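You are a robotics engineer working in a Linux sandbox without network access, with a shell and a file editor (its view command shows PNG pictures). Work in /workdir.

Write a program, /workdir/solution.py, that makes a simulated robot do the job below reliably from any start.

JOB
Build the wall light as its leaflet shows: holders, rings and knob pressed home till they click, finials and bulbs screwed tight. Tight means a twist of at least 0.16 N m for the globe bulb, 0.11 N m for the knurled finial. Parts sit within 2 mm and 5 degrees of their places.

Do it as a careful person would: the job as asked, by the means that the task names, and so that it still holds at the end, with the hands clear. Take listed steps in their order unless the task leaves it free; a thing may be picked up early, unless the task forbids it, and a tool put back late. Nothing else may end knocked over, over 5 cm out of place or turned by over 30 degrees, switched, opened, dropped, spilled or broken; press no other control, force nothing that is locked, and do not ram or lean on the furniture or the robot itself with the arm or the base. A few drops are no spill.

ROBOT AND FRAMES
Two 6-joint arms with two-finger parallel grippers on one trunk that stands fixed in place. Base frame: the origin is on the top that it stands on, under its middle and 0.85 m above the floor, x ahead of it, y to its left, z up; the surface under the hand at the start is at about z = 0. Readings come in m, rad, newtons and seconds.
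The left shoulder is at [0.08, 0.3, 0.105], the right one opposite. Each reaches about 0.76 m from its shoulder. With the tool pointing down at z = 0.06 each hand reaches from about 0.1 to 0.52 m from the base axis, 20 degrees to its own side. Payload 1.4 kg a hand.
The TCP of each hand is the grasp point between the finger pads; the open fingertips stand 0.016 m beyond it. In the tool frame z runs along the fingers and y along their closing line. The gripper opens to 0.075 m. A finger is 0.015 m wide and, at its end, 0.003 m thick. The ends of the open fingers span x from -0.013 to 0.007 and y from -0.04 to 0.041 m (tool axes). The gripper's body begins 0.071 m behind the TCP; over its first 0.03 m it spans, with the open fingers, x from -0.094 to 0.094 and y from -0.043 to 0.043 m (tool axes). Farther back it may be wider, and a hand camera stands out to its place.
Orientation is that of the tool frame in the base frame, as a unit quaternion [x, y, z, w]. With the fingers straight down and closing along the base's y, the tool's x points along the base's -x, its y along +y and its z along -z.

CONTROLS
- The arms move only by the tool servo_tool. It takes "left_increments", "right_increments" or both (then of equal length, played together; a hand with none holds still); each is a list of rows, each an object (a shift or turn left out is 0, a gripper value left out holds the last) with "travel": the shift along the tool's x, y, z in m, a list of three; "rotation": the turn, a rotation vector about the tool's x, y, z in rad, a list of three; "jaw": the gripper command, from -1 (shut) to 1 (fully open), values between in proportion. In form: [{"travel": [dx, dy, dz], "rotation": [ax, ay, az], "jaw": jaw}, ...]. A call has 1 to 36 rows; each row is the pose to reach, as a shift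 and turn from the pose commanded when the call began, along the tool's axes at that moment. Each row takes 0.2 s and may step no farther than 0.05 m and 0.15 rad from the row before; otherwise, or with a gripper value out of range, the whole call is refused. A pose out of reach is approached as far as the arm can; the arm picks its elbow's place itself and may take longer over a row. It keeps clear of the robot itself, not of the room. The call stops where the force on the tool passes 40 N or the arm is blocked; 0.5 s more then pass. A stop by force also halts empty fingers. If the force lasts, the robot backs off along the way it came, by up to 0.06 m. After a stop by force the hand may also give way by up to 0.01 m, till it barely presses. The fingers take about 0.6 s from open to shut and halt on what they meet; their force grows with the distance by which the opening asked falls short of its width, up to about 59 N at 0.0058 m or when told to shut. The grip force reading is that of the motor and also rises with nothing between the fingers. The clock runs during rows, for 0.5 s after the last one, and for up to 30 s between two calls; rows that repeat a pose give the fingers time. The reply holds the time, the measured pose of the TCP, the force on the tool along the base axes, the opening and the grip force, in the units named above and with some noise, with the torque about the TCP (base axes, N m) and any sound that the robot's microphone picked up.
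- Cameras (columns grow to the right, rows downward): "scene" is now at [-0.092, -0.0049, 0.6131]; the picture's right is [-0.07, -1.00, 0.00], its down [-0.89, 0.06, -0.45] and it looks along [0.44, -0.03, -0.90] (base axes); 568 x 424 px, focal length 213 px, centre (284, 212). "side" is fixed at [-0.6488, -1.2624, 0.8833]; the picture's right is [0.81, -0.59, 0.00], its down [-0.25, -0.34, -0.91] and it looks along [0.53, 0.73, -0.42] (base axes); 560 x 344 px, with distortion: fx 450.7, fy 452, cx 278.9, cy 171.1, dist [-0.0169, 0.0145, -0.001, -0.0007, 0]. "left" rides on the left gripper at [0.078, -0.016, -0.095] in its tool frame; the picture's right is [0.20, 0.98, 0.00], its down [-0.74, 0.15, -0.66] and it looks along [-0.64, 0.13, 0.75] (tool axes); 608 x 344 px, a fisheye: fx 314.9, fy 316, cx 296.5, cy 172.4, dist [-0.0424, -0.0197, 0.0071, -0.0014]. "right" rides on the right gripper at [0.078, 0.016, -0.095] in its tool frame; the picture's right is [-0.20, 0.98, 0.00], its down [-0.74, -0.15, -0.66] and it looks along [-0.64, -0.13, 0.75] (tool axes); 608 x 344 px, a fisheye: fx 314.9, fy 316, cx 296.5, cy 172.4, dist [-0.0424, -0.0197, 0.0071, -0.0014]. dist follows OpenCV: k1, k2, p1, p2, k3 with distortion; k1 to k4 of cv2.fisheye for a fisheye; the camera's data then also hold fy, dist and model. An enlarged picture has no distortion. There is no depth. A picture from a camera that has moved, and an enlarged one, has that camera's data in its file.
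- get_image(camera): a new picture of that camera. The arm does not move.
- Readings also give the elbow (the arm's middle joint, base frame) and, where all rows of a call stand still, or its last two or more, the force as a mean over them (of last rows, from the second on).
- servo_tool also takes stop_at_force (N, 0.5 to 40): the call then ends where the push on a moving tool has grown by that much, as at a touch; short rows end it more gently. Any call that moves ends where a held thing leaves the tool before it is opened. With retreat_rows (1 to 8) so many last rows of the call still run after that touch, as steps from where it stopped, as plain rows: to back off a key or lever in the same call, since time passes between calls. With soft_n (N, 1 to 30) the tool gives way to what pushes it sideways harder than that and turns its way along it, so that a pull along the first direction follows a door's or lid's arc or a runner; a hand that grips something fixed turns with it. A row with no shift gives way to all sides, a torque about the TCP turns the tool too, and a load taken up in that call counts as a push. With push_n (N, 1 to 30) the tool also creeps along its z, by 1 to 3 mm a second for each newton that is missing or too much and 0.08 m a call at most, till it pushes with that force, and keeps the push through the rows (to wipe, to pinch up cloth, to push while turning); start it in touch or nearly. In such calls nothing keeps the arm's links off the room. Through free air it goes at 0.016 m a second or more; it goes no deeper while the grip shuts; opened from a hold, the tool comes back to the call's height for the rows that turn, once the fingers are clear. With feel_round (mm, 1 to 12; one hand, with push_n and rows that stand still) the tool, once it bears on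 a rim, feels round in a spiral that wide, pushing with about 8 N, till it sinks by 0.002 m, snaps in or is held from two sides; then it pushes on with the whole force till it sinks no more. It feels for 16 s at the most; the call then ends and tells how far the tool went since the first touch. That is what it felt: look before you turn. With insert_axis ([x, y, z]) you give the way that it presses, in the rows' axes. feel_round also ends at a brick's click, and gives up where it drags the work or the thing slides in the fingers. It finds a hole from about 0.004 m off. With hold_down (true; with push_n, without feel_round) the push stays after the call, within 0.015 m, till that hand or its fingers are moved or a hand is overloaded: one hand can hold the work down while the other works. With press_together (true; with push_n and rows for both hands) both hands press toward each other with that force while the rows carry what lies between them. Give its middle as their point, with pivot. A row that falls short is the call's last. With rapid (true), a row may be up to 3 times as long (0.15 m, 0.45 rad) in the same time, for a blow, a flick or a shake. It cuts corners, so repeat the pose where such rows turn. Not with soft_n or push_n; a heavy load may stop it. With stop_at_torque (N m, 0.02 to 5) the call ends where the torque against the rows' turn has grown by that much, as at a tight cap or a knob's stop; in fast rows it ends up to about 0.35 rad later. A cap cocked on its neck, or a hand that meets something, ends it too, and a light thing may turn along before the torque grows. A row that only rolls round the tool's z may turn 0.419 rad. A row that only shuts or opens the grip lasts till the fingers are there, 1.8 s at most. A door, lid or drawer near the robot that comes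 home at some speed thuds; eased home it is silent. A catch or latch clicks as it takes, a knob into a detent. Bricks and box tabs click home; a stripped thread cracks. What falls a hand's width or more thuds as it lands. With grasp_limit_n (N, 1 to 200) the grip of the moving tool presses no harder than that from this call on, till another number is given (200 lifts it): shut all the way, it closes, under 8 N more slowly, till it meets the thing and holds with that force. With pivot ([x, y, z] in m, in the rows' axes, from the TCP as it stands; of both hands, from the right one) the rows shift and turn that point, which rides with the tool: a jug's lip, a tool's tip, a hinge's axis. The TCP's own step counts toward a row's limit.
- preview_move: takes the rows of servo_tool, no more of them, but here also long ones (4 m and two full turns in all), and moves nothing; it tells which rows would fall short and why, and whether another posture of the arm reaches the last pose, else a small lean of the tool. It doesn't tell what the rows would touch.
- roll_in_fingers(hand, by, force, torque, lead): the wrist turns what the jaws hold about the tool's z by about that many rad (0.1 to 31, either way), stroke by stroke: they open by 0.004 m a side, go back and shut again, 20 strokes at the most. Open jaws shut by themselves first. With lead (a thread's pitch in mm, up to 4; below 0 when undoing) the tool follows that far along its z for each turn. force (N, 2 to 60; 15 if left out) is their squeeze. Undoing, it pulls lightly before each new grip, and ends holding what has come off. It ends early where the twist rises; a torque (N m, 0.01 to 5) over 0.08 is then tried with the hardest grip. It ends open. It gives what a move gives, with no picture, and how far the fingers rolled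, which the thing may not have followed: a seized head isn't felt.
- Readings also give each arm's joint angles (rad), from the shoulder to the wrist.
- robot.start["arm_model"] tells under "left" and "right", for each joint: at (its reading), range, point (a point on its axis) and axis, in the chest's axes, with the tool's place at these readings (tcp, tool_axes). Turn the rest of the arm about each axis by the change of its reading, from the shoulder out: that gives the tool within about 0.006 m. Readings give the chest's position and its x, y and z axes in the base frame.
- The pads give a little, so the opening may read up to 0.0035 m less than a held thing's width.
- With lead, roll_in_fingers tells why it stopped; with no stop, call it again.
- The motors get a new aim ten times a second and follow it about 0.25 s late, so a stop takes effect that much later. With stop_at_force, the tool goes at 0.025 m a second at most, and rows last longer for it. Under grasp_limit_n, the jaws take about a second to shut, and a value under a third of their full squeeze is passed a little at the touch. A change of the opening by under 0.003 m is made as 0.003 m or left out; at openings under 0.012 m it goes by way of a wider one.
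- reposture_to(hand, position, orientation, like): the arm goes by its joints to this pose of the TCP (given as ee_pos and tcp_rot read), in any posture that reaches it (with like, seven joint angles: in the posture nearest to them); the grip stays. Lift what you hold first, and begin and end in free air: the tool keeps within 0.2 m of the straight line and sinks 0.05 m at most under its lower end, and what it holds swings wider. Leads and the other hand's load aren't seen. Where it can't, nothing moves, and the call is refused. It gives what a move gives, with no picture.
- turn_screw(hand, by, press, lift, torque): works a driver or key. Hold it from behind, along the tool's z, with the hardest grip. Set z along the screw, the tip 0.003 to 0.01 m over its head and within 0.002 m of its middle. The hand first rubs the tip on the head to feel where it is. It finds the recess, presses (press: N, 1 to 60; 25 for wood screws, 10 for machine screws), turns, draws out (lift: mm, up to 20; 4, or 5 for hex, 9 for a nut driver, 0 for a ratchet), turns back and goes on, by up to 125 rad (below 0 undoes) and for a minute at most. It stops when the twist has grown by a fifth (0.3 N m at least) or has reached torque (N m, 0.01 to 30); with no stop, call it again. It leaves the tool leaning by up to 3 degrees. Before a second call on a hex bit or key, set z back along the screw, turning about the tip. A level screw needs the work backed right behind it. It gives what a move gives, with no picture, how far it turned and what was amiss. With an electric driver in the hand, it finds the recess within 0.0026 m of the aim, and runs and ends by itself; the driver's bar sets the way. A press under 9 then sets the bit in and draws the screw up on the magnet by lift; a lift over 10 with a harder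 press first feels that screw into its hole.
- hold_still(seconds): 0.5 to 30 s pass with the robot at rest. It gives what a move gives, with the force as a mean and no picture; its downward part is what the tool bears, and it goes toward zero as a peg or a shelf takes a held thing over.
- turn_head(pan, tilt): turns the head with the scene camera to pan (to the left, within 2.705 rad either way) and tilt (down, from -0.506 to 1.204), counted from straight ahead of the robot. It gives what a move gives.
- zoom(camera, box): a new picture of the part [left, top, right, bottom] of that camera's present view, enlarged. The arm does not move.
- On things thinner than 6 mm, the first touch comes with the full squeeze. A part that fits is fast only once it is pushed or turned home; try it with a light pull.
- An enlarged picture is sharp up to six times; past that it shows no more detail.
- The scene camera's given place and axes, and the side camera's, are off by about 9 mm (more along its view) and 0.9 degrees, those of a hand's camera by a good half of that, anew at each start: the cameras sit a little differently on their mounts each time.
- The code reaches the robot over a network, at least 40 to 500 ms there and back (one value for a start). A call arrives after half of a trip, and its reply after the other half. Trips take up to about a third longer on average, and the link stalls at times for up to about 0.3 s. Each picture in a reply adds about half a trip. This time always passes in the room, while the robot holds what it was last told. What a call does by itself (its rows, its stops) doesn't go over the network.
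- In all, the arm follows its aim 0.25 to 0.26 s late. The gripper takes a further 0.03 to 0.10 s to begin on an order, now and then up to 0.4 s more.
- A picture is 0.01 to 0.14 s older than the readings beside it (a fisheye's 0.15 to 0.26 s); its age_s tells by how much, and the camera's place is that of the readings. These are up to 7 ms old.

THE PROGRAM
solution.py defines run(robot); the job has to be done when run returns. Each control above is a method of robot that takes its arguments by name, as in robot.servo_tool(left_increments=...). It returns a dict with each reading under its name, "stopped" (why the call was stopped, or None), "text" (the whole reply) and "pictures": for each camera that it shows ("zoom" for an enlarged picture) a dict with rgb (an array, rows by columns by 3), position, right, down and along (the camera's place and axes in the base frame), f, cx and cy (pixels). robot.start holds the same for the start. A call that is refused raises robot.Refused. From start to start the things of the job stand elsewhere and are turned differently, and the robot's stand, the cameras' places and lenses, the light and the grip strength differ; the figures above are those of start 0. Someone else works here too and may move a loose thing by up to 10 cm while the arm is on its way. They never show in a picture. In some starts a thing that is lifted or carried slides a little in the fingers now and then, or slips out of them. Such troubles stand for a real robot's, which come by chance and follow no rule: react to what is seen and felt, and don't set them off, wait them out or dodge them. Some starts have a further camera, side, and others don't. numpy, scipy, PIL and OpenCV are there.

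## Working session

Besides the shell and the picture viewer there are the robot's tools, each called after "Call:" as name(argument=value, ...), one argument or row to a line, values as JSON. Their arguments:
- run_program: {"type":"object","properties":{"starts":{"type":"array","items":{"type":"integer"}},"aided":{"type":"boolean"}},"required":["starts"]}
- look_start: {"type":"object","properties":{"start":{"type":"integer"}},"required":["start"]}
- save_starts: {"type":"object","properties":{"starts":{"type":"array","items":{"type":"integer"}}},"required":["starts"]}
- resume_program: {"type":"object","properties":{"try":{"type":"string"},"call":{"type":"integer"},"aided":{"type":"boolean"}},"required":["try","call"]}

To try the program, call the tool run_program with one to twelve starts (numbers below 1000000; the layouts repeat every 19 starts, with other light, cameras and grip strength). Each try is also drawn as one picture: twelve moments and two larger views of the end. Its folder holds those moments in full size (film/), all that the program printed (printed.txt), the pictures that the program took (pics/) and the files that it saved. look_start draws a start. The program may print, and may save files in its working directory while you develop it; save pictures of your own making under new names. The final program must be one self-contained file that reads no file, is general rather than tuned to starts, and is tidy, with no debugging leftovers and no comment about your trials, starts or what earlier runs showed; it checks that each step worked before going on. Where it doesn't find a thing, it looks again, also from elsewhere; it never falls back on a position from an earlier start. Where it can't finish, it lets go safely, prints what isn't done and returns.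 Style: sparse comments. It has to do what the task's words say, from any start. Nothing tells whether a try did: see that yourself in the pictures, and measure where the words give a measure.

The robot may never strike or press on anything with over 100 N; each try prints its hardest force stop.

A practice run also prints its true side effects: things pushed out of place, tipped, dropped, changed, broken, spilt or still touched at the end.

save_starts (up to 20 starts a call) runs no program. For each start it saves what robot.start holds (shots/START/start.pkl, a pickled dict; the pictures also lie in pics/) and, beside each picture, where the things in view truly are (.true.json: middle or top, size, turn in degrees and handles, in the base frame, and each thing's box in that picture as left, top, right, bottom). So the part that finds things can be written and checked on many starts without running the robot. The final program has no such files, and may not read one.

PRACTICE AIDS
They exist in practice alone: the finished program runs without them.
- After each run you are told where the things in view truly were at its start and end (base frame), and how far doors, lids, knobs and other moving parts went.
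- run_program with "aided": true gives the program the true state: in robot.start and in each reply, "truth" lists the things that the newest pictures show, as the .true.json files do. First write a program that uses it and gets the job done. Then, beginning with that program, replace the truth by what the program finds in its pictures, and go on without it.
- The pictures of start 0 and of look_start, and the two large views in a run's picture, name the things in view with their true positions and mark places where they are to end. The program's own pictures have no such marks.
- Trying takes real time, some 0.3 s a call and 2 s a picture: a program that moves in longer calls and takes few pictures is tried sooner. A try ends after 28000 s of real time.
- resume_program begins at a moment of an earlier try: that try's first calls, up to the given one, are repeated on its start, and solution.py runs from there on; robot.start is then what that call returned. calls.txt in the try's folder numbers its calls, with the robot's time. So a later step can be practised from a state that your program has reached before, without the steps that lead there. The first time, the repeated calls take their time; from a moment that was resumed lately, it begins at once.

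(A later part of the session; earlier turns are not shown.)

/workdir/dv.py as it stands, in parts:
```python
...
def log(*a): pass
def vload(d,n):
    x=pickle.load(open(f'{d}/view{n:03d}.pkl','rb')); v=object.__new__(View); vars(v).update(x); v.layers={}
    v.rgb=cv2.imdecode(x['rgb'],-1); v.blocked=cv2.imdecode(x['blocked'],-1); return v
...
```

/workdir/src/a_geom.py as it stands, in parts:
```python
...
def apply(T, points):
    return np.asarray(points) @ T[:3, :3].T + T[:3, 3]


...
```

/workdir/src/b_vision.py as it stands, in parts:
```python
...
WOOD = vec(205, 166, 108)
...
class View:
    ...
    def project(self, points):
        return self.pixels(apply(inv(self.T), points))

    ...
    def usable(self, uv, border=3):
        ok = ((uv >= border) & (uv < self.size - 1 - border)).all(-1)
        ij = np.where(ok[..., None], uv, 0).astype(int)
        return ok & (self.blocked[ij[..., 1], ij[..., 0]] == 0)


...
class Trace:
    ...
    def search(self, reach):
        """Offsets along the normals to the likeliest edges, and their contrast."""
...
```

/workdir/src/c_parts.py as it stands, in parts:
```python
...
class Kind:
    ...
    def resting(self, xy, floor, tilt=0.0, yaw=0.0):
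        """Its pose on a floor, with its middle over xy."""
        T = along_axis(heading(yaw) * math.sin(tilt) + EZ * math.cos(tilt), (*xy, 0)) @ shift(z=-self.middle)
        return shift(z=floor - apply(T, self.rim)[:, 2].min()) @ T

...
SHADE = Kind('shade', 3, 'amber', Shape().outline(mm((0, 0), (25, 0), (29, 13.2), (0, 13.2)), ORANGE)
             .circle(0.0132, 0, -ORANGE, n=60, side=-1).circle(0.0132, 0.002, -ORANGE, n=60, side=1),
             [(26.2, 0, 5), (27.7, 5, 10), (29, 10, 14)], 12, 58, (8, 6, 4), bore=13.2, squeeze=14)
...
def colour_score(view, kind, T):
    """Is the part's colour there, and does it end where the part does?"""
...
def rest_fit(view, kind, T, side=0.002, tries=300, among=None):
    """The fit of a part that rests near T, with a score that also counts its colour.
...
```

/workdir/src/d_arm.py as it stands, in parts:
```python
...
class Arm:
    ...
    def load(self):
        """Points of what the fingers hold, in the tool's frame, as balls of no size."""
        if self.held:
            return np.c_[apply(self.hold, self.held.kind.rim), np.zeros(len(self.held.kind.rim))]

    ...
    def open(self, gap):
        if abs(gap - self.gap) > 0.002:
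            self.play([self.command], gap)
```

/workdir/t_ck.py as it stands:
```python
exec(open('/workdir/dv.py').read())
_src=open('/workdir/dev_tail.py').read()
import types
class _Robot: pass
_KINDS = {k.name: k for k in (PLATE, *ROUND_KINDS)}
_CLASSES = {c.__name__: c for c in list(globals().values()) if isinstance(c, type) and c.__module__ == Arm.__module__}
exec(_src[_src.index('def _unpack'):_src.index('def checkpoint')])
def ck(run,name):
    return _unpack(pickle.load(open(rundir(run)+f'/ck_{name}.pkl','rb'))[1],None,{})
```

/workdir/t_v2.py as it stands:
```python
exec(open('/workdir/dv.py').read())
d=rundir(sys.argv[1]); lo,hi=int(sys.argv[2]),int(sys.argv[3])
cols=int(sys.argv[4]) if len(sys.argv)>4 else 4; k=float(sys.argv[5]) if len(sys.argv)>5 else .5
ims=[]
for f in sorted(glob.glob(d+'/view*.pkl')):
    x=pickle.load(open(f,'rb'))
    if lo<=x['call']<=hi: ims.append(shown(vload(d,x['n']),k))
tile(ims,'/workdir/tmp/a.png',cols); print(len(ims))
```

```bash
cd /workdir && cat src/c_parts.py; python3 t_v2.py 42:74 664 707 4 0.6
```

```text
# ------------------------------------------------------------------- parts

MM = 0.001
SEATS, STUDS, SHAFT = [(x, 0.013) for x in (-0.08, 0.0, 0.08)], [(x, 0.013) for x in (-0.04, 0.04)], (0.0, -0.033)
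TRAY_FLOOR, SLAB_TOP, SEAT_FLOOR, SEAT_TOP, SHAFT_TOP = 0.005, 0.02, 0.0225, 0.032, 0.0345
BOX_TOP, PLATE_TOP, STUD_TOP, HOLDER_TOP = 0.041, 0.044, 0.053, 0.0732


def mm(*v):
    return np.array(v, float) * MM


def board_shape(covered=False):
    s = Shape().block(mm(-135, -50, 4), mm(135, 50, 18)).block(mm(-133, -48, 2), mm(133, 48, 20))
    for e in (-75, -45, -15, 15, 45, 75):
        out, up = 0.002 * math.cos(e * RAD), 0.002 * math.sin(e * RAD)
        s.oblong(0.133 + out, 0.048 + out, (0.018 if e > 0 else 0.004) + up, -GREEN, trim=0.006,
                 between=((e - 15) * RAD, (e + 15) * RAD))
    s.circle(0.0138, 0.0218, GREEN, SHAFT).oblong(0.116, 0.024, 0.0204, BLUE, 0.013)
    if covered:
        return s.block(mm(-116, -11, 0), mm(116, 37, 41))
    s.oblong(0.116, 0.024, BOX_TOP, BLUE, 0.013).oblong(0.113, 0.021, BOX_TOP, -BLUE, 0.013)
    for y in (-9.5, 35.5):
        s.block(mm(-116, y - 1.5, 0), mm(116, y + 1.5, 41))
    for x in (-114.5, 114.5):
        s.block(mm(x - 1.5, -11, 0), mm(x + 1.5, 37, 41))
    for at in SEATS:
        s.circle(0.016, SEAT_TOP, -GREY, at).circle(0.0132, SEAT_TOP, GREY, at).tube(0.0132, 0.016, 0, SEAT_TOP, at)
        s.circle(0.0078, SEAT_FLOOR, WARM, at, 32).circle(0.0051, SEAT_FLOOR, -WARM, at, 24)
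    return s


def finger_shape(gap):
    s = Shape()
    for k in (-1, 1):
        p = lambda x, y, z: (x * MM, k * (y * MM + gap / 2), z * MM)
        s.line(p(6, 2.94, 12.8), p(5.9, 7.63, -13.2), -k * EY, -GREY, 0.0011)
        s.line(p(5.9, 7.63, -13.2), p(5.9, 19.2, -40.8), -k * EY, -GREY, 0.0011)
        s.line(p(6, -0.28, 12.8), p(4.7, 2.16, -40.8), k * EY, -GREY, 0.0013, k * EY)
        s.line(p(5, -0.28, 13.8), p(-7.3, -0.41, 10.9), k * EY, -GREY, 0.0011, -k * EY)
        s.line(p(-7.3, -0.41, 10.9), p(-49.5, 2.42, -30.8), k * EY, -GREY, 0.002, -k * EY)
        s.line(p(6, 0.2, 13.8), p(6, 2.4, 13.8), -EZ, -GREY, 0.0003)
    return s


def finger_hulls(gap):
    """The corners of convex pieces that cover the fingers."""
    levels = [(15, -9, -1.2, 3.8), (-13, -33, -0.2, 8.6), (-60, -80, 1.5, 29)]
    return [np.array([(x * MM, k * (y * MM + gap / 2), z * MM) for z, back, inner, outer in levels[i:i + 2]
                      for x in (back, 6.5) for y in (inner, outer)]) for i in (0, 1) for k in (-1, 1)]


class Kind:
    """A round part: z runs up its axis from its foot and drums (r, low, high) bound it. It is taken at the height
    grip, where it is width wide, with the fingertips one of the depths beyond that."""

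    def __init__(self, name, count, tint, shape, drums, grip, width, depths, bore=0.0, lies=(), squeeze=30):
        self.name, self.count, self.tint, self.squeeze, self.lies = name, count, tint, squeeze, lies
        self.shape = self.outside = shape
        self.drums, self.depths, (self.grip, self.width, self.bore) = mm(*drums), mm(*depths), mm(grip, width, bore)
        self.radius, self.height = self.drums[:, 0].max(), self.drums[:, 2].max()
        self.middle = self.grip if name in ('bulb', 'finial') else self.height / 2
        around = np.array([heading(a) for a in np.arange(16) * math.pi / 8])
        self.rim = np.concatenate([r * around + EZ * z for r, low, high in self.drums for z in (low, high)])
        self.flesh = ((self.radius + self.bore) / 2 * around + EZ * self.height * 0.7 if bore else
                      np.concatenate([0.4 * r * around[::4] + EZ * (low + s * (high - low))
                                      for r, low, high in self.drums for s in (0.3, 0.7) if r > 0.5 * self.radius]))

    def resting(self, xy, floor, tilt=0.0, yaw=0.0):
        """Its pose on a floor, with its middle over xy."""
        T = along_axis(heading(yaw) * math.sin(tilt) + EZ * math.cos(tilt), (*xy, 0)) @ shift(z=-self.middle)
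        return shift(z=floor - apply(T, self.rim)[:, 2].min()) @ T

    def centre(self, T):
        return apply(T, EZ * self.middle)

    def span(self, hold):
        """How wide it is between the fingers, where it is at hold in the tool's frame."""
        return self.height if abs(hold[1, 2]) > 0.9 else self.width

    def spread(self, T, side, up, turn, tilt):
        """Twists for a shift, a turn about the vertical and a tilt, all about its middle."""
        return adjoint(inv(T) @ pose(p=self.centre(T))) * vec(side, side, up, tilt, tilt, turn)


def holder_shape(cue):
    s = Shape().outline(mm((0, 0), (11.2, 0), (12.5, 1.3), (12.5, 49.4), (11.7, 51), (0, 51)), cue)
    return s.circle(0.00875, 0.05, -BLUE, n=42, face=1).tube(0, 0.0125, 0.0013, 0.049)


def bulb_shape(cue):
    a = np.linspace(-1.03, math.pi / 2, 12)
    s = Shape().outline(mm((8.7, 18.9), (12.3, 29.4)), cue).outline(np.c_[0.024 * np.cos(a), 0.05 + 0.024 * np.sin(a)], cue)
    s.circle(0.0087, 0.0189, ANY, n=30, side=1).outline(mm((0, 0), (4.4, 0), (8.25, 2.15), (8.25, 18)), ANY, step=0.002)
    return s.ball(0.0238, 0.05).tube(0, 0.0082, 0.0025, 0.03)


def plate_shape():
    s = Shape().oblong(0.12, 0.028, 0.016, ANY).block(mm(-120, -28, 0), mm(120, 28, 16))
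    for x in (-0.08, 0, 0.08):
        s.circle(0.0131, 0.016, ANY, (x, 0), 60)
    return s.circle(0.0032, 0.016, ANY, (-0.04, 0), 16).circle(0.0032, 0.016, ANY, (0.04, 0), 16)


HOLDER = Kind('holder', 3, 'white', holder_shape(BLUE), [(12.5, 0, 51)], 38, 25, (10, 7, 4), lies=(90,))
FINIAL = Kind('finial', 2, 'shiny', Shape().outline(mm((0, 0), (6.9, 0), (6.9, 10), (4.9, 10), (4.9, 19.2), (8.85, 19.6),
                                                       (8.85, 30), (6.7, 32), (0, 32)), WARM, step=0.0008)
              .circle(0.00885, 0.03, ANY, n=40, side=1).tube(0, 0.0069, 0, 0.01).tube(0, 0.0049, 0, 0.032)
              .tube(0, 0.0088, 0.02, 0.03), [(7, 0, 10), (5, 10, 19), (9, 19, 32)], 25, 17.7, (6, 4, 2.5), lies=(84,))
ROSETTE = Kind('rosette', 3, 'shiny', Shape().outline(mm((0, 0), (21.95, 0), (21.95, 8.7), (19.1, 11.9), (0, 11.9)), WARM)
               .circle(0.02195, 0.0087, ANY, n=80, side=1).circle(0.0131, 0.0119, ANY, n=60, face=1)
               .tube(0.0131, 0.02195, 0, 0.0087), [(22, 0, 12)], 5.5, 44, (3.5, 2, 0.5), bore=13.1)
SHADE = Kind('shade', 3, 'amber', Shape().outline(mm((0, 0), (25, 0), (29, 13.2), (0, 13.2)), ORANGE)
             .circle(0.0132, 0, -ORANGE, n=60, side=-1).circle(0.0132, 0.002, -ORANGE, n=60, side=1),
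             [(26.2, 0, 5), (27.7, 5, 10), (29, 10, 14)], 12, 58, (8, 6, 4), bore=13.2, squeeze=14)
RING = Kind('ring', 3, 'black', Shape().outline(mm((0, 0), (16.85, 0), (16.85, 15.8), (0, 15.8)), -GREY)
            .circle(0.0128, 0.0158, ANY, n=60, face=1).circle(0.01685, 0.0158, ANY, n=70, side=1)
            .tube(0.0128, 0.01685, 0, 0.0158), [(17, 0, 16)], 11, 33.7, (4.5, 3, 1.5), bore=12.8)
BULB = Kind('bulb', 3, 'white', bulb_shape(BLUE), [(8, 0, 17), (11, 17, 28), (18, 29, 66), (22.5, 41.5, 58.5), (24, 49, 51),
                                                   (9, 60, 73)], 50, 48, (13, 9, 6), lies=(71, 90), squeeze=18)
KNOB = Kind('knob', 1, 'black', Shape().outline(mm((0, 0), (10.9, 0), (10.9, 16.7), (9.8, 18), (0, 18)), -GREY, step=0.0008)
            .circle(0.0109, 0.0167, ANY, n=50, side=1).tube(0, 0.0108, 0, 0.0167), [(11, 0, 18)], 11, 21.8, (6, 4, 2),
            lies=(90,))
PLATE = Kind('plate', 1, None, plate_shape(), [(28, 0, 16)], 10, 56, (6, 4), squeeze=35)
CUP = Shape().circle(0.0118, 0.0153, GREY, n=60, side=1).circle(0.0089, 0.0153, -GREY, n=50).tube(0.0089, 0.0118, 0, 0.0153)
SHADE.outside = Shape().outline(mm((25, 0), (29, 13.2), (0, 13.2)), ORANGE).tube(0.0132, 0.025, 0, 0.002).tube(0.025, 0.026, 0, 0.012)
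BULB.outside, HOLDER.outside = bulb_shape(ANY), holder_shape(ANY).circle(0.0117, 0.051, ANY, face=1)
HOLDER.flesh = np.array([0.011 * heading(a) + EZ * z for a in range(6) for z in (0.012, 0.025, 0.038)])
PLATE.rim = mm(*[(x, y, z) for x in range(-120, 121, 15) for y in (-28, 28) for z in (0, 16)])
ROUND_KINDS = SHADE, BULB, RING, ROSETTE, HOLDER, FINIAL, KNOB
BOARD = board_shape()
SHEET = Shape().block(mm(-120, -28, 12.7), mm(120, 28, 16.3), [(mm(x, 0), 0.0122) for x in (-80, 0, 80)])
MOUTHS = functools.reduce(lambda s, at: s.circle(0.00875, HOLDER_TOP - MM, -BLUE, at, 60).circle(0.0117, HOLDER_TOP, ANY, at, 60),
                          SEATS, Shape())
# tilts in degrees, and into how many directions each is tried
TUMBLES = (0, 1), (22, 6), (45, 10), (68, 14), (90, 16), (112, 14), (135, 10), (158, 6), (180, 1)
# half sizes and posts (x, y, radius, height) of the tray with the pegs and the tray with the cups
TRAYS = [(mm(125, 135), mm((29, -40, 2, 9), (29, 40, 2, 9))), (mm(125, 125), mm(*[(79, y, 12, 16) for y in (-84, 0, 84)]))]


def share(view, tint, points):
    uv = view.project(points)
    ij = uv[view.usable(uv)].round().astype(int)
    return view.tint(tint)[ij[:, 1], ij[:, 0]].mean() if len(ij) else 0.0


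def silhouette(view, kind, T):
    return cv2.convexHull(view.project(apply(T, kind.rim)).clip(-4000, 4000).astype(np.int32))


def colour_score(view, kind, T):
    """Is the part's colour there, and does it end where the part does?"""
    if not kind.tint:
        return 1.0
    centre = kind.centre(T)
    sight = unit(centre - view.T[:3, 3])
    flat = apply(T, kind.rim) - centre
    flat -= np.outer(flat @ sight, sight)
    ways = apply(along_axis(sight, 0), [heading(a) for a in np.arange(24) * math.pi / 12])
    halo = centre + ways * ((ways @ flat.T).max(1) + 0.004)[:, None]
    inside, outside = share(view, kind.tint, apply(T, kind.flesh)), share(view, kind.tint, halo)
    return min(1, 0.2 + 1.3 * inside) * min(1, 1.25 - outside)


def slide(view, shape, T, reach):
    """The best edge score of a shape near T, and the picture shift that gives it."""
    trace = Trace(view, shape, inv(view.T) @ T, clip=False)
    pick = np.linspace(0, len(trace.uv) - 1, 70).astype(int)
    ways = np.round(np.arctan2(trace.normal[pick, 1], trace.normal[pick, 0]) / (math.pi / 8)).astype(int) % 16
    n = int(reach / 2) + 1
    total = np.zeros((2 * n + 1, 2 * n + 1), np.int32)
    for (u, v), way, cue in zip(((trace.uv[pick] + 1) / 2).astype(int) - n, ways, trace.cues[pick]):
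        patch = view.response(cue, 2)[way, max(v, 0):max(0, v + 2 * n + 1), max(u, 0):max(0, u + 2 * n + 1)]
        total[max(-v, 0):max(-v, 0) + patch.shape[0], max(-u, 0):max(-u, 0) + patch.shape[1]] += patch
    v, u = np.unravel_index(cv2.blur(total, (2, 2)).argmax(), total.shape)
    return total[v, u] / (255 * len(pick)), 2 * vec(u - n - 0.5, v - n - 0.5)


def mouth_end(view, T):
    """1 where a holder's dark mouth is at the top of T, -1 where it is at the foot, 0 where no end is in sight."""
    for end, z in ((1, HOLDER.height - 0.001), (-1, 0.001)):
        face = view.project(apply(T, [EZ * z + r * heading(a) for r in (0.003, 0.006, 0.0095) for a in range(19)]))
        sight = view.T[:3, 3] - apply(T, EZ * z)
        facing = end * T[:3, 2] @ unit(sight)
        if facing > 0.24 and facing * view.f / norm(sight) > 450 and view.usable(face).mean() > 0.7:
            tones = sample(view.tone(), face[view.usable(face)][None])[0].mean(1)
            return end if np.subtract(*np.percentile(tones, (85, 15))) > 0.3 else -end
    return 0


def axis_hidden(view, kind, T):
    """Does a bulb's globe hide its neck, so that the view does not tell where it points?"""
    return kind is BULB and (Trace(view, kind.shape, inv(view.T) @ T).points[:, 2] < 0.03).sum() < 16


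def rest_fit(view, kind, T, side=0.002, tries=300, among=None):
    """The fit of a part that rests near T, with a score that also counts its colour.
    With among, the shapes and poses of what it has fallen on, it may be askew and at another height."""
    lying = abs(T[2, 2]) < 0.9
    tilt = 0.15 if among else (0.15 if kind is BULB else 0.06) if lying else 0.05 if kind is BULB else 0.004
    turn = 0.15 if lying or among else 0.03 if kind is PLATE else 1e-4
    if axis_hidden(view, kind, T):
        tilt = turn = 0.002
    cover = [(shape, inv(view.T) @ S) for shape, S in among or [(CUP, T)] * (kind is BULB and not lying)]
    fit = find(view, kind.shape, T, kind.spread(T, side, side if among else 0.0015, turn, tilt), cover, tries, best=2)
    end = mouth_end(view, fit.T) if fit and kind is HOLDER else 1
    if end < 0 or (fit and kind is RING and fit.T[2, 2] < 0):
        T = fit.T @ shift(z=kind.height) @ pose(rot(EX * math.pi))
        fit = find(view, kind.shape, T, kind.spread(T, 0.001, 0.0015, turn / 5, tilt / 2), cover, 0)
    if fit:
        vague = (lying or bool(among)) and axis_hidden(view, kind, fit.T)
        fit.kind, fit.sure, fit.askew = kind, end != 0 and not vague, bool(among)
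        fit.score = fit.quality * colour_score(view, kind, fit.T) * (0.8 if vague else 0.88 if kind is KNOB and lying else 1)
        for shape, S in among or ():
            body = apply(inv(S) @ fit.T, 0.8 * kind.rim + 0.2 * kind.middle * EZ)
            fit.score *= max(0, 1 - 2 * (shape.hides(body, body + 1e-4) | (body[:, 2] < -0.003)).mean())
    return fit


def spot(view, kind, floor, allowed, taken, most=8, among=None):
    """Fits of the parts of a kind in a view; floor(xy) is the height they rest on, allowed(xy) where they may be."""
    px = view.f / norm(view.on_level(view.size / 2, 0.01) - view.T[:3, 3])
    k = max(1, int(px / 1250))
    small = view.layers.setdefault(k, view.reduced(k))
    grid = np.stack(np.meshgrid(*(np.arange(0, n, 4) for n in small.size)), -1)
    region = allowed(small.on_level(grid, min(kind.radius, kind.middle))[..., :2]) & (small.rays(grid) @ small.T[2, :3] < 0)
    region = cv2.resize(region.astype(np.uint8), small.blocked.shape[::-1], interpolation=cv2.INTER_NEAREST)
    mask = (small.tint(kind.tint) * region * (small.blocked == 0)).astype(np.float32)
    for other, T in taken:
        cv2.fillConvexPoly(mask, silhouette(small, other, T), 0)
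        cv2.polylines(mask, [silhouette(small, other, T)], True, 0, 5)
    size = px / k * max(kind.radius, 0.4 * kind.height if kind is not BULB else 0)
    turns = 8 if kind is KNOB else 16
    postures = [(t * RAD, n * 2 * math.pi / turns, 0) for t in kind.lies for n in range(turns)]
    if among:
        postures = [(t * RAD, n * 2 * math.pi / turns, up) for t, turns in TUMBLES for n in range(turns) for up in (0, 0.02)]

    def placed(uv, tilt, yaw, up):
        height, level = kind.centre(kind.resting((0, 0), 0, tilt, yaw))[2], 0.003
        for _ in range(2):
            level = floor(small.on_level(uv, height + level)[:2]) + up
        return kind.resting(small.on_level(uv, height + level)[:2], level, tilt, yaw)

    found = []
    for _ in range(most):
        density = cv2.blur(cv2.blur(mask, (int(1.6 * size) | 1,) * 2), (int(size) | 1,) * 2)
        _, peak, _, uv = cv2.minMaxLoc(density)
        if peak < 0.12:
            break
        trials = [(*slide(small, kind.shape, placed(uv, *p), 0.7 * size + 4), p) for p in [(0, 0, 0)] + postures]
        trials = [t for t in trials[:1] + sorted(trials[1:], key=lambda t: -t[0])[:8 if among else 3] if t[0] > 0.3]
        fits = [rest_fit(small, kind, placed(uv + move, *p), *(0.006, 1000, among) * bool(among)) for _, move, p in trials]
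        fits = [f for f in fits if f and f.score > 0.35 and allowed(kind.centre(f.T)[:2])]
        fits = [rest_fit(view, kind, f.T, 0.003 if among else 0.001, 0, among) if k > 1 else f for f in fits]
        fit = max(filter(None, fits), key=lambda f: f.score, default=None)
        cv2.circle(mask, uv, int(0.9 * size), 0, -1)
        if fit and fit.score > 0.35:
            cv2.fillConvexPoly(mask, silhouette(small, kind, fit.T), 0)
            cv2.polylines(mask, [silhouette(small, kind, fit.T)], True, 0, 5)
            found.append(fit)
    return found


def plan_match(view, channels, z, patches, yaws, best=3, near=None):
    """Poses at which a pattern of (channel, worth, x, y, half x, half y) patches best matches the bench seen from above."""
    cell = 0.004
    xs, ys = np.arange(-0.05, 0.62, cell), np.arange(-0.8, 0.95, cell)
    cells = np.stack(np.meshgrid(xs, ys, [z], indexing='ij'), -1)[:, :, 0]
    uv = view.project(cells)
    maps = [np.where(view.usable(uv), sample(c.astype(np.float32), uv), np.float32(0.4)) for c in channels]
    offsets = np.stack(np.meshgrid(*[np.arange(-42, 43) * cell] * 2, indexing='ij'), -1)
    inside = (cells[..., 0] > 0.12) & (cells[..., 0] < 0.46) & (near(cells[..., :2]) if near else True)
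    found = []
    for yaw in yaws:
        local, kernels = offsets @ rot(EZ * yaw)[:2, :2], np.zeros((len(maps), 85, 85), np.float32)
        for channel, worth, x, y, half_x, half_y in patches:
            patch = (abs(local - (x, y)) <= (half_x, half_y)).all(-1)
            kernels[channel] += worth * patch / patch.sum()
        _, value, _, (j, i) = cv2.minMaxLoc(sum(cv2.filter2D(m, -1, k) for m, k in zip(maps, kernels)), np.uint8(inside))
        found.append((value, shift(xs[i], ys[j]) @ spin(yaw)))
    return [T for _, T in sorted(found, key=lambda f: -f[0])[:best]]


def board_guesses(view):
    bare = view.tint('wood') | view.tint('green')
    channels = bare, view.tint('white'), ~(bare | view.tint('white') | view.tint('black'))
    patches = [(0, -1, 0, 0, 0.133, 0.048), (1, 1, 0, 0.013, 0.115, 0.022), (2, 1, 0, -0.033, 0.13, 0.014),
               (2, 0.25, 0.126, 0, 0.007, 0.046), (2, 0.25, -0.126, 0, 0.007, 0.046),
               (0, 0.3, 0, -0.068, 0.13, 0.01), (0, 0.3, 0, 0.068, 0.13, 0.01)]
    return plan_match(view, channels, 0.026, patches, np.arange(0, 360, 6) * RAD, 6)


def tray_guess(view, half, near):
    a, b = half
    patches = [(0, 1, 0, 0, a, b), (1, -1, 0, 0, a, b)] + [
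        (c, w, *p) for c, w in ((0, -0.2), (1, 0.1)) for s in (-1, 1)
        for p in ((s * (a + 0.012), 0, 0.01, b), (0, s * (b + 0.012), a, 0.01))]
    return plan_match(view, (view.tint('green'), view.tint('wood')), 0.006, patches, np.arange(-24, 25, 3) * RAD, 1, near)[0]


def tray_shape(half):
    return Shape().oblong(*half, 0.007, vec(-1.6, 1.3, 0), trim=0.005)


def plate_guesses(view, near):
    channels = ~(view.tint('wood') | view.tint('green')) | view.tint('white'), view.tint('black') | view.tint('green')
    patches = [(0, 1, 0, 0, 0.118, 0.026), (0, -0.3, 0, 0.046, 0.12, 0.008), (0, -0.3, 0, -0.046, 0.12, 0.008),
               (1, -1, 0, 0, 0.118, 0.026)] + [(1, 0.4, x, 0, 0.009, 0.009) for x in (-0.08, 0, 0.08)]
    return plan_match(view, channels, 0.02, patches, np.arange(0, 180, 5) * RAD, 3, near)
15
```

View /workdir/tmp/a.png

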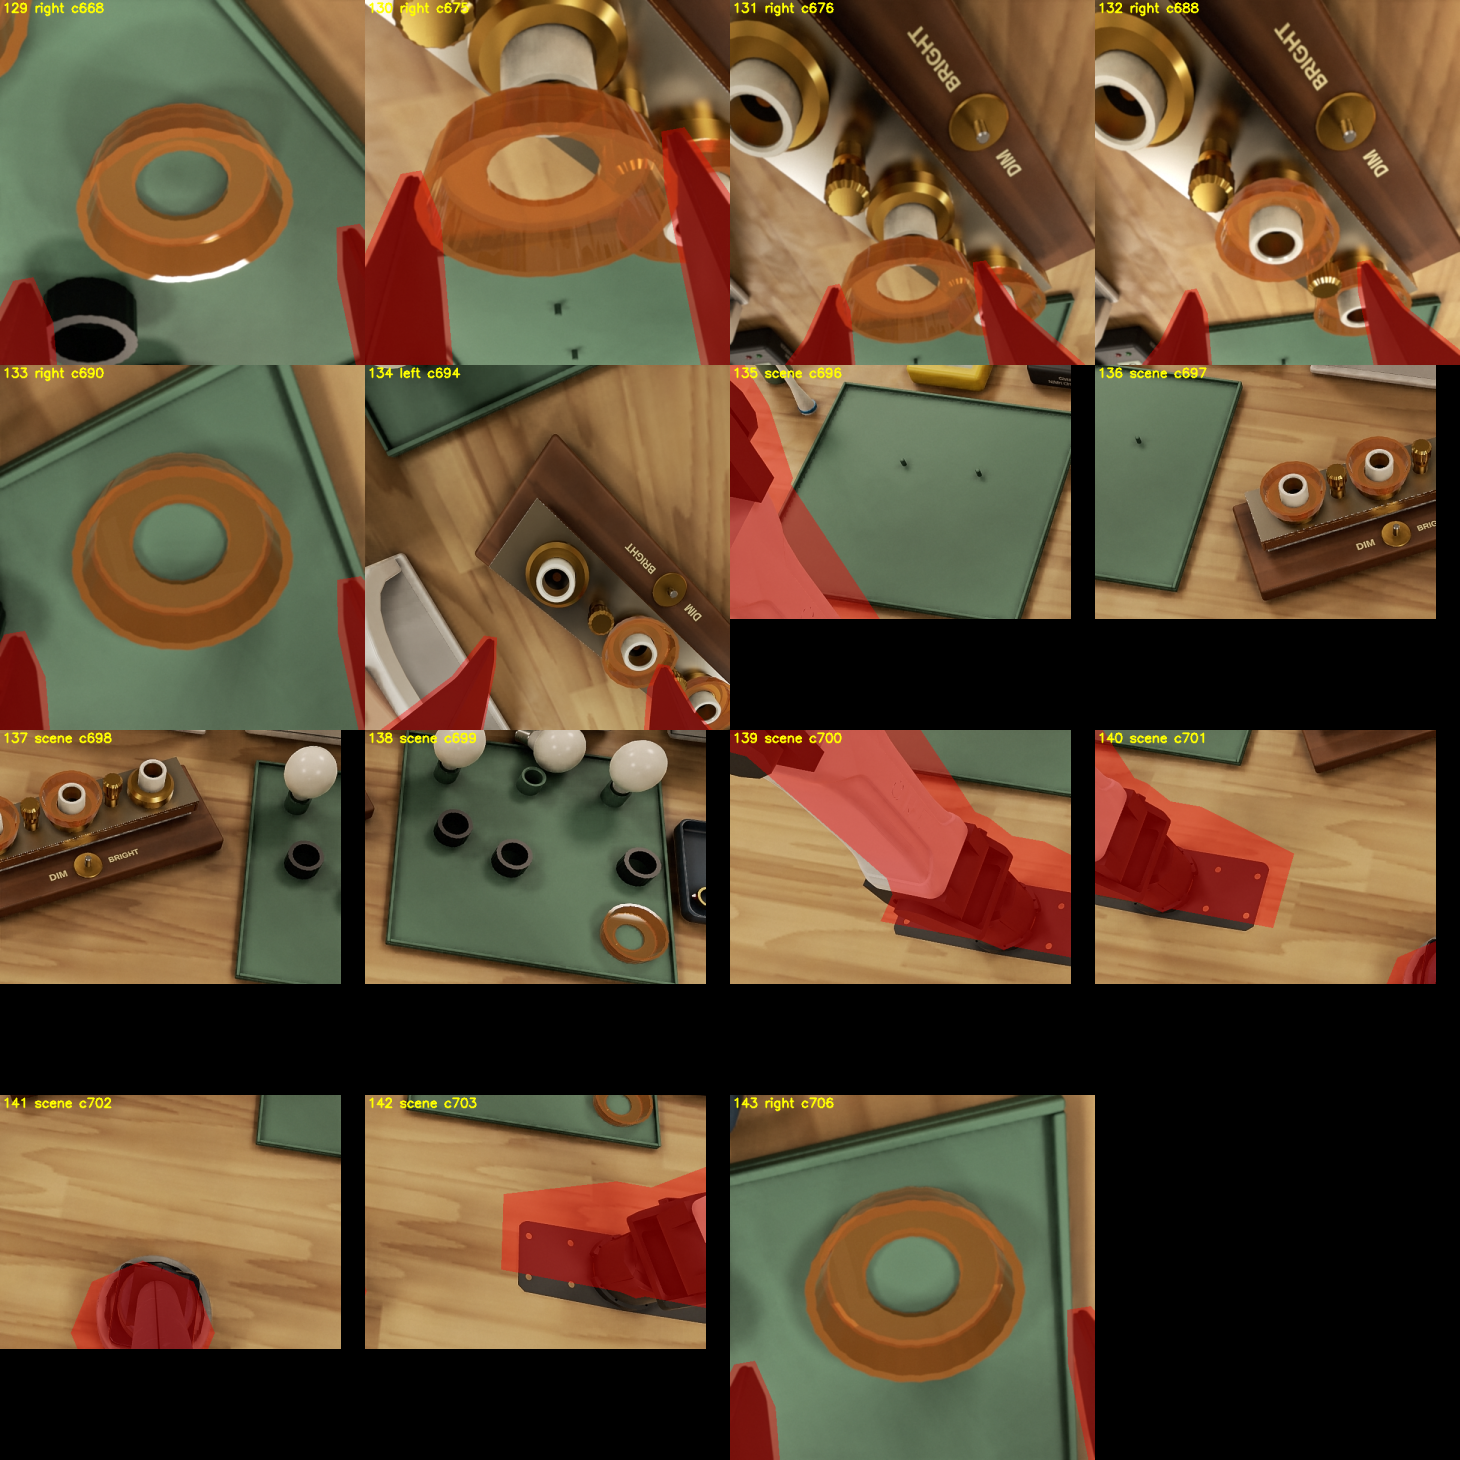

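```bash
cd /workdir && cat > t_sh.py <<'E'
exec(open('/workdir/t_ck.py').read())
import re
for run in sorted(glob.glob('runs/042_*')+glob.glob('runs/037_*')):
    lines=open(run+'/log.txt').read().splitlines(); out=[]
    views={pickle.load(open(f,'rb'))['call']:int(f[-7:-4]) for f in glob.glob(run+'/view*.pkl')}
    c=None
    for l in lines:
        if ' plan shade' in l: c=np.array([float(x) for x in re.search(r'\[([^\]]*)\]',l).group(1).split()])/1e3
        if 'refind shade' in l and int(l.split()[0]) in views:
            v=vload(run,views[int(l.split()[0])]); f=rest_fit(v,SHADE,SHADE.resting(c[:2],.005),.003,1500)
            if not f: continue
            rgb=cv2.GaussianBlur(v.rgb.astype(np.float32),(0,0),.9)*(WOOD/v.wood); t=np.log(rgb+8)-np.log(WOOD+8)
            uv=v.project(apply(f.T,SHADE.flesh)); ij=uv[v.usable(uv)].round().astype(int); t=t[ij[:,1],ij[:,0]]
            red,yel,li=t[:,0]-t[:,1],t[:,1]-t[:,2],t[:,1]; sh=np.minimum(li,0)
            out.append('q%.2f c%.2f r%.2f y%.2f l%.2f'%(f.quality,colour_score(v,SHADE,f.T),np.median(red+.3*sh),np.median(yel+.4*sh),np.median(li)))
    print(run[-2:],' | '.join(out[:5]))
E
timeout 500 python3 t_sh.py
```

```text
58 q0.77 c0.85 r0.08 y0.12 l-0.52 | q0.84 c0.85 r0.07 y0.12 l-0.56 | q0.79 c0.77 r0.06 y0.11 l-0.58
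59 
60 q0.78 c0.77 r0.05 y0.09 l-0.62 | q0.78 c0.77 r0.06 y0.09 l-0.62 | q0.77 c0.77 r0.06 y0.10 l-0.60
61 q0.86 c0.77 r0.06 y0.11 l-0.64 | q0.86 c0.85 r0.07 y0.11 l-0.60 | q0.91 c0.93 r0.08 y0.13 l-0.54
62 q0.86 c0.69 r0.05 y0.14 l-0.47 | q0.92 c0.77 r0.05 y0.15 l-0.46 | q0.64 c1.00 r0.10 y0.13 l-0.49 | q0.85 c0.53 r0.04 y0.12 l-0.52 | q0.79 c0.69 r0.04 y0.12 l-0.48
63 q0.86 c0.85 r0.08 y0.14 l-0.54 | q0.86 c0.85 r0.07 y0.14 l-0.57 | q0.86 c0.85 r0.06 y0.11 l-0.62
64 q0.79 c0.85 r0.06 y0.10 l-0.59 | q0.73 c0.85 r0.07 y0.10 l-0.60 | q0.81 c1.00 r0.09 y0.13 l-0.47
65 
66 
67 q0.81 c0.85 r0.08 y0.12 l-0.53 | q0.79 c1.00 r0.09 y0.13 l-0.47 | q0.83 c0.85 r0.08 y0.12 l-0.52
68 q0.86 c0.77 r0.04 y0.10 l-0.65 | q0.92 c0.85 r0.06 y0.11 l-0.59 | q0.70 c1.00 r0.09 y0.13 l-0.65
69 q0.85 c0.85 r0.06 y0.13 l-0.51 | q0.73 c0.77 r0.05 y0.10 l-0.54 | q0.74 c0.61 r0.05 y0.07 l-0.60 | q0.73 c0.61 r0.07 y0.07 l-0.62 | q0.78 c0.77 r0.06 y0.09 l-0.59
70 q0.81 c0.77 r0.06 y0.12 l-0.61 | q0.68 c0.85 r0.07 y0.12 l-0.58 | q0.70 c1.00 r0.12 y0.16 l-0.60
71 q0.86 c0.77 r0.05 y0.12 l-0.58 | q0.85 c0.85 r0.06 y0.11 l-0.58 | q0.70 c1.00 r0.10 y0.13 l-0.58
72 q0.81 c0.85 r0.06 y0.14 l-0.57 | q0.91 c0.85 r0.08 y0.14 l-0.52 | q0.75 c1.00 r0.11 y0.17 l-0.50
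73 q0.76 c0.85 r0.07 y0.15 l-0.47 | q0.75 c0.77 r0.04 y0.12 l-0.58 | q0.71 c0.44 r0.04 y0.09 l-0.57
74 q0.83 c0.85 r0.06 y0.09 l-0.62 | q0.60 c1.00 r0.11 y0.14 l-0.55 | q0.79 c0.44 r0.05 y0.09 l-0.65 | q0.80 c0.61 r0.03 y0.11 l-0.60 | q0.67 c0.36 r0.02 y0.06 l-0.73
75 q0.79 c0.61 r0.03 y0.08 l-0.61 | q0.82 c0.53 r0.03 y0.10 l-0.62 | q0.84 c0.69 r0.05 y0.10 l-0.58 | q0.83 c0.69 r0.05 y0.13 l-0.57
76 q0.72 c1.00 r0.11 y0.13 l-0.45 | q0.80 c0.85 r0.08 y0.14 l-0.42 | q0.82 c0.85 r0.07 y0.13 l-0.46
77 q0.83 c0.85 r0.08 y0.16 l-0.51 | q0.76 c0.85 r0.06 y0.12 l-0.62 | q0.75 c0.85 r0.08 y0.15 l-0.51
78 q0.84 c0.77 r0.04 y0.10 l-0.66 | q0.77 c1.00 r0.11 y0.13 l-0.56 | q0.96 c0.61 r0.04 y0.09 l-0.63
79 q0.87 c0.85 r0.08 y0.11 l-0.53 | q0.89 c0.85 r0.07 y0.10 l-0.57 | q0.76 c0.85 r0.08 y0.11 l-0.53
80 q0.85 c1.00 r0.09 y0.13 l-0.55 | q0.84 c1.00 r0.09 y0.13 l-0.55 | q0.80 c0.77 r0.06 y0.08 l-0.62
81 q0.85 c0.85 r0.06 y0.13 l-0.53 | q0.93 c0.77 r0.05 y0.12 l-0.50 | q0.04 c0.20 r-0.48 y-0.26 l-0.21 | q0.79 c0.77 r0.07 y0.10 l-0.49 | q0.74 c1.00 r0.08 y0.13 l-0.46
```

```bash
cd /workdir && python3 t_v2.py 42:81 900 955 3 0.9
```

```text
5
```

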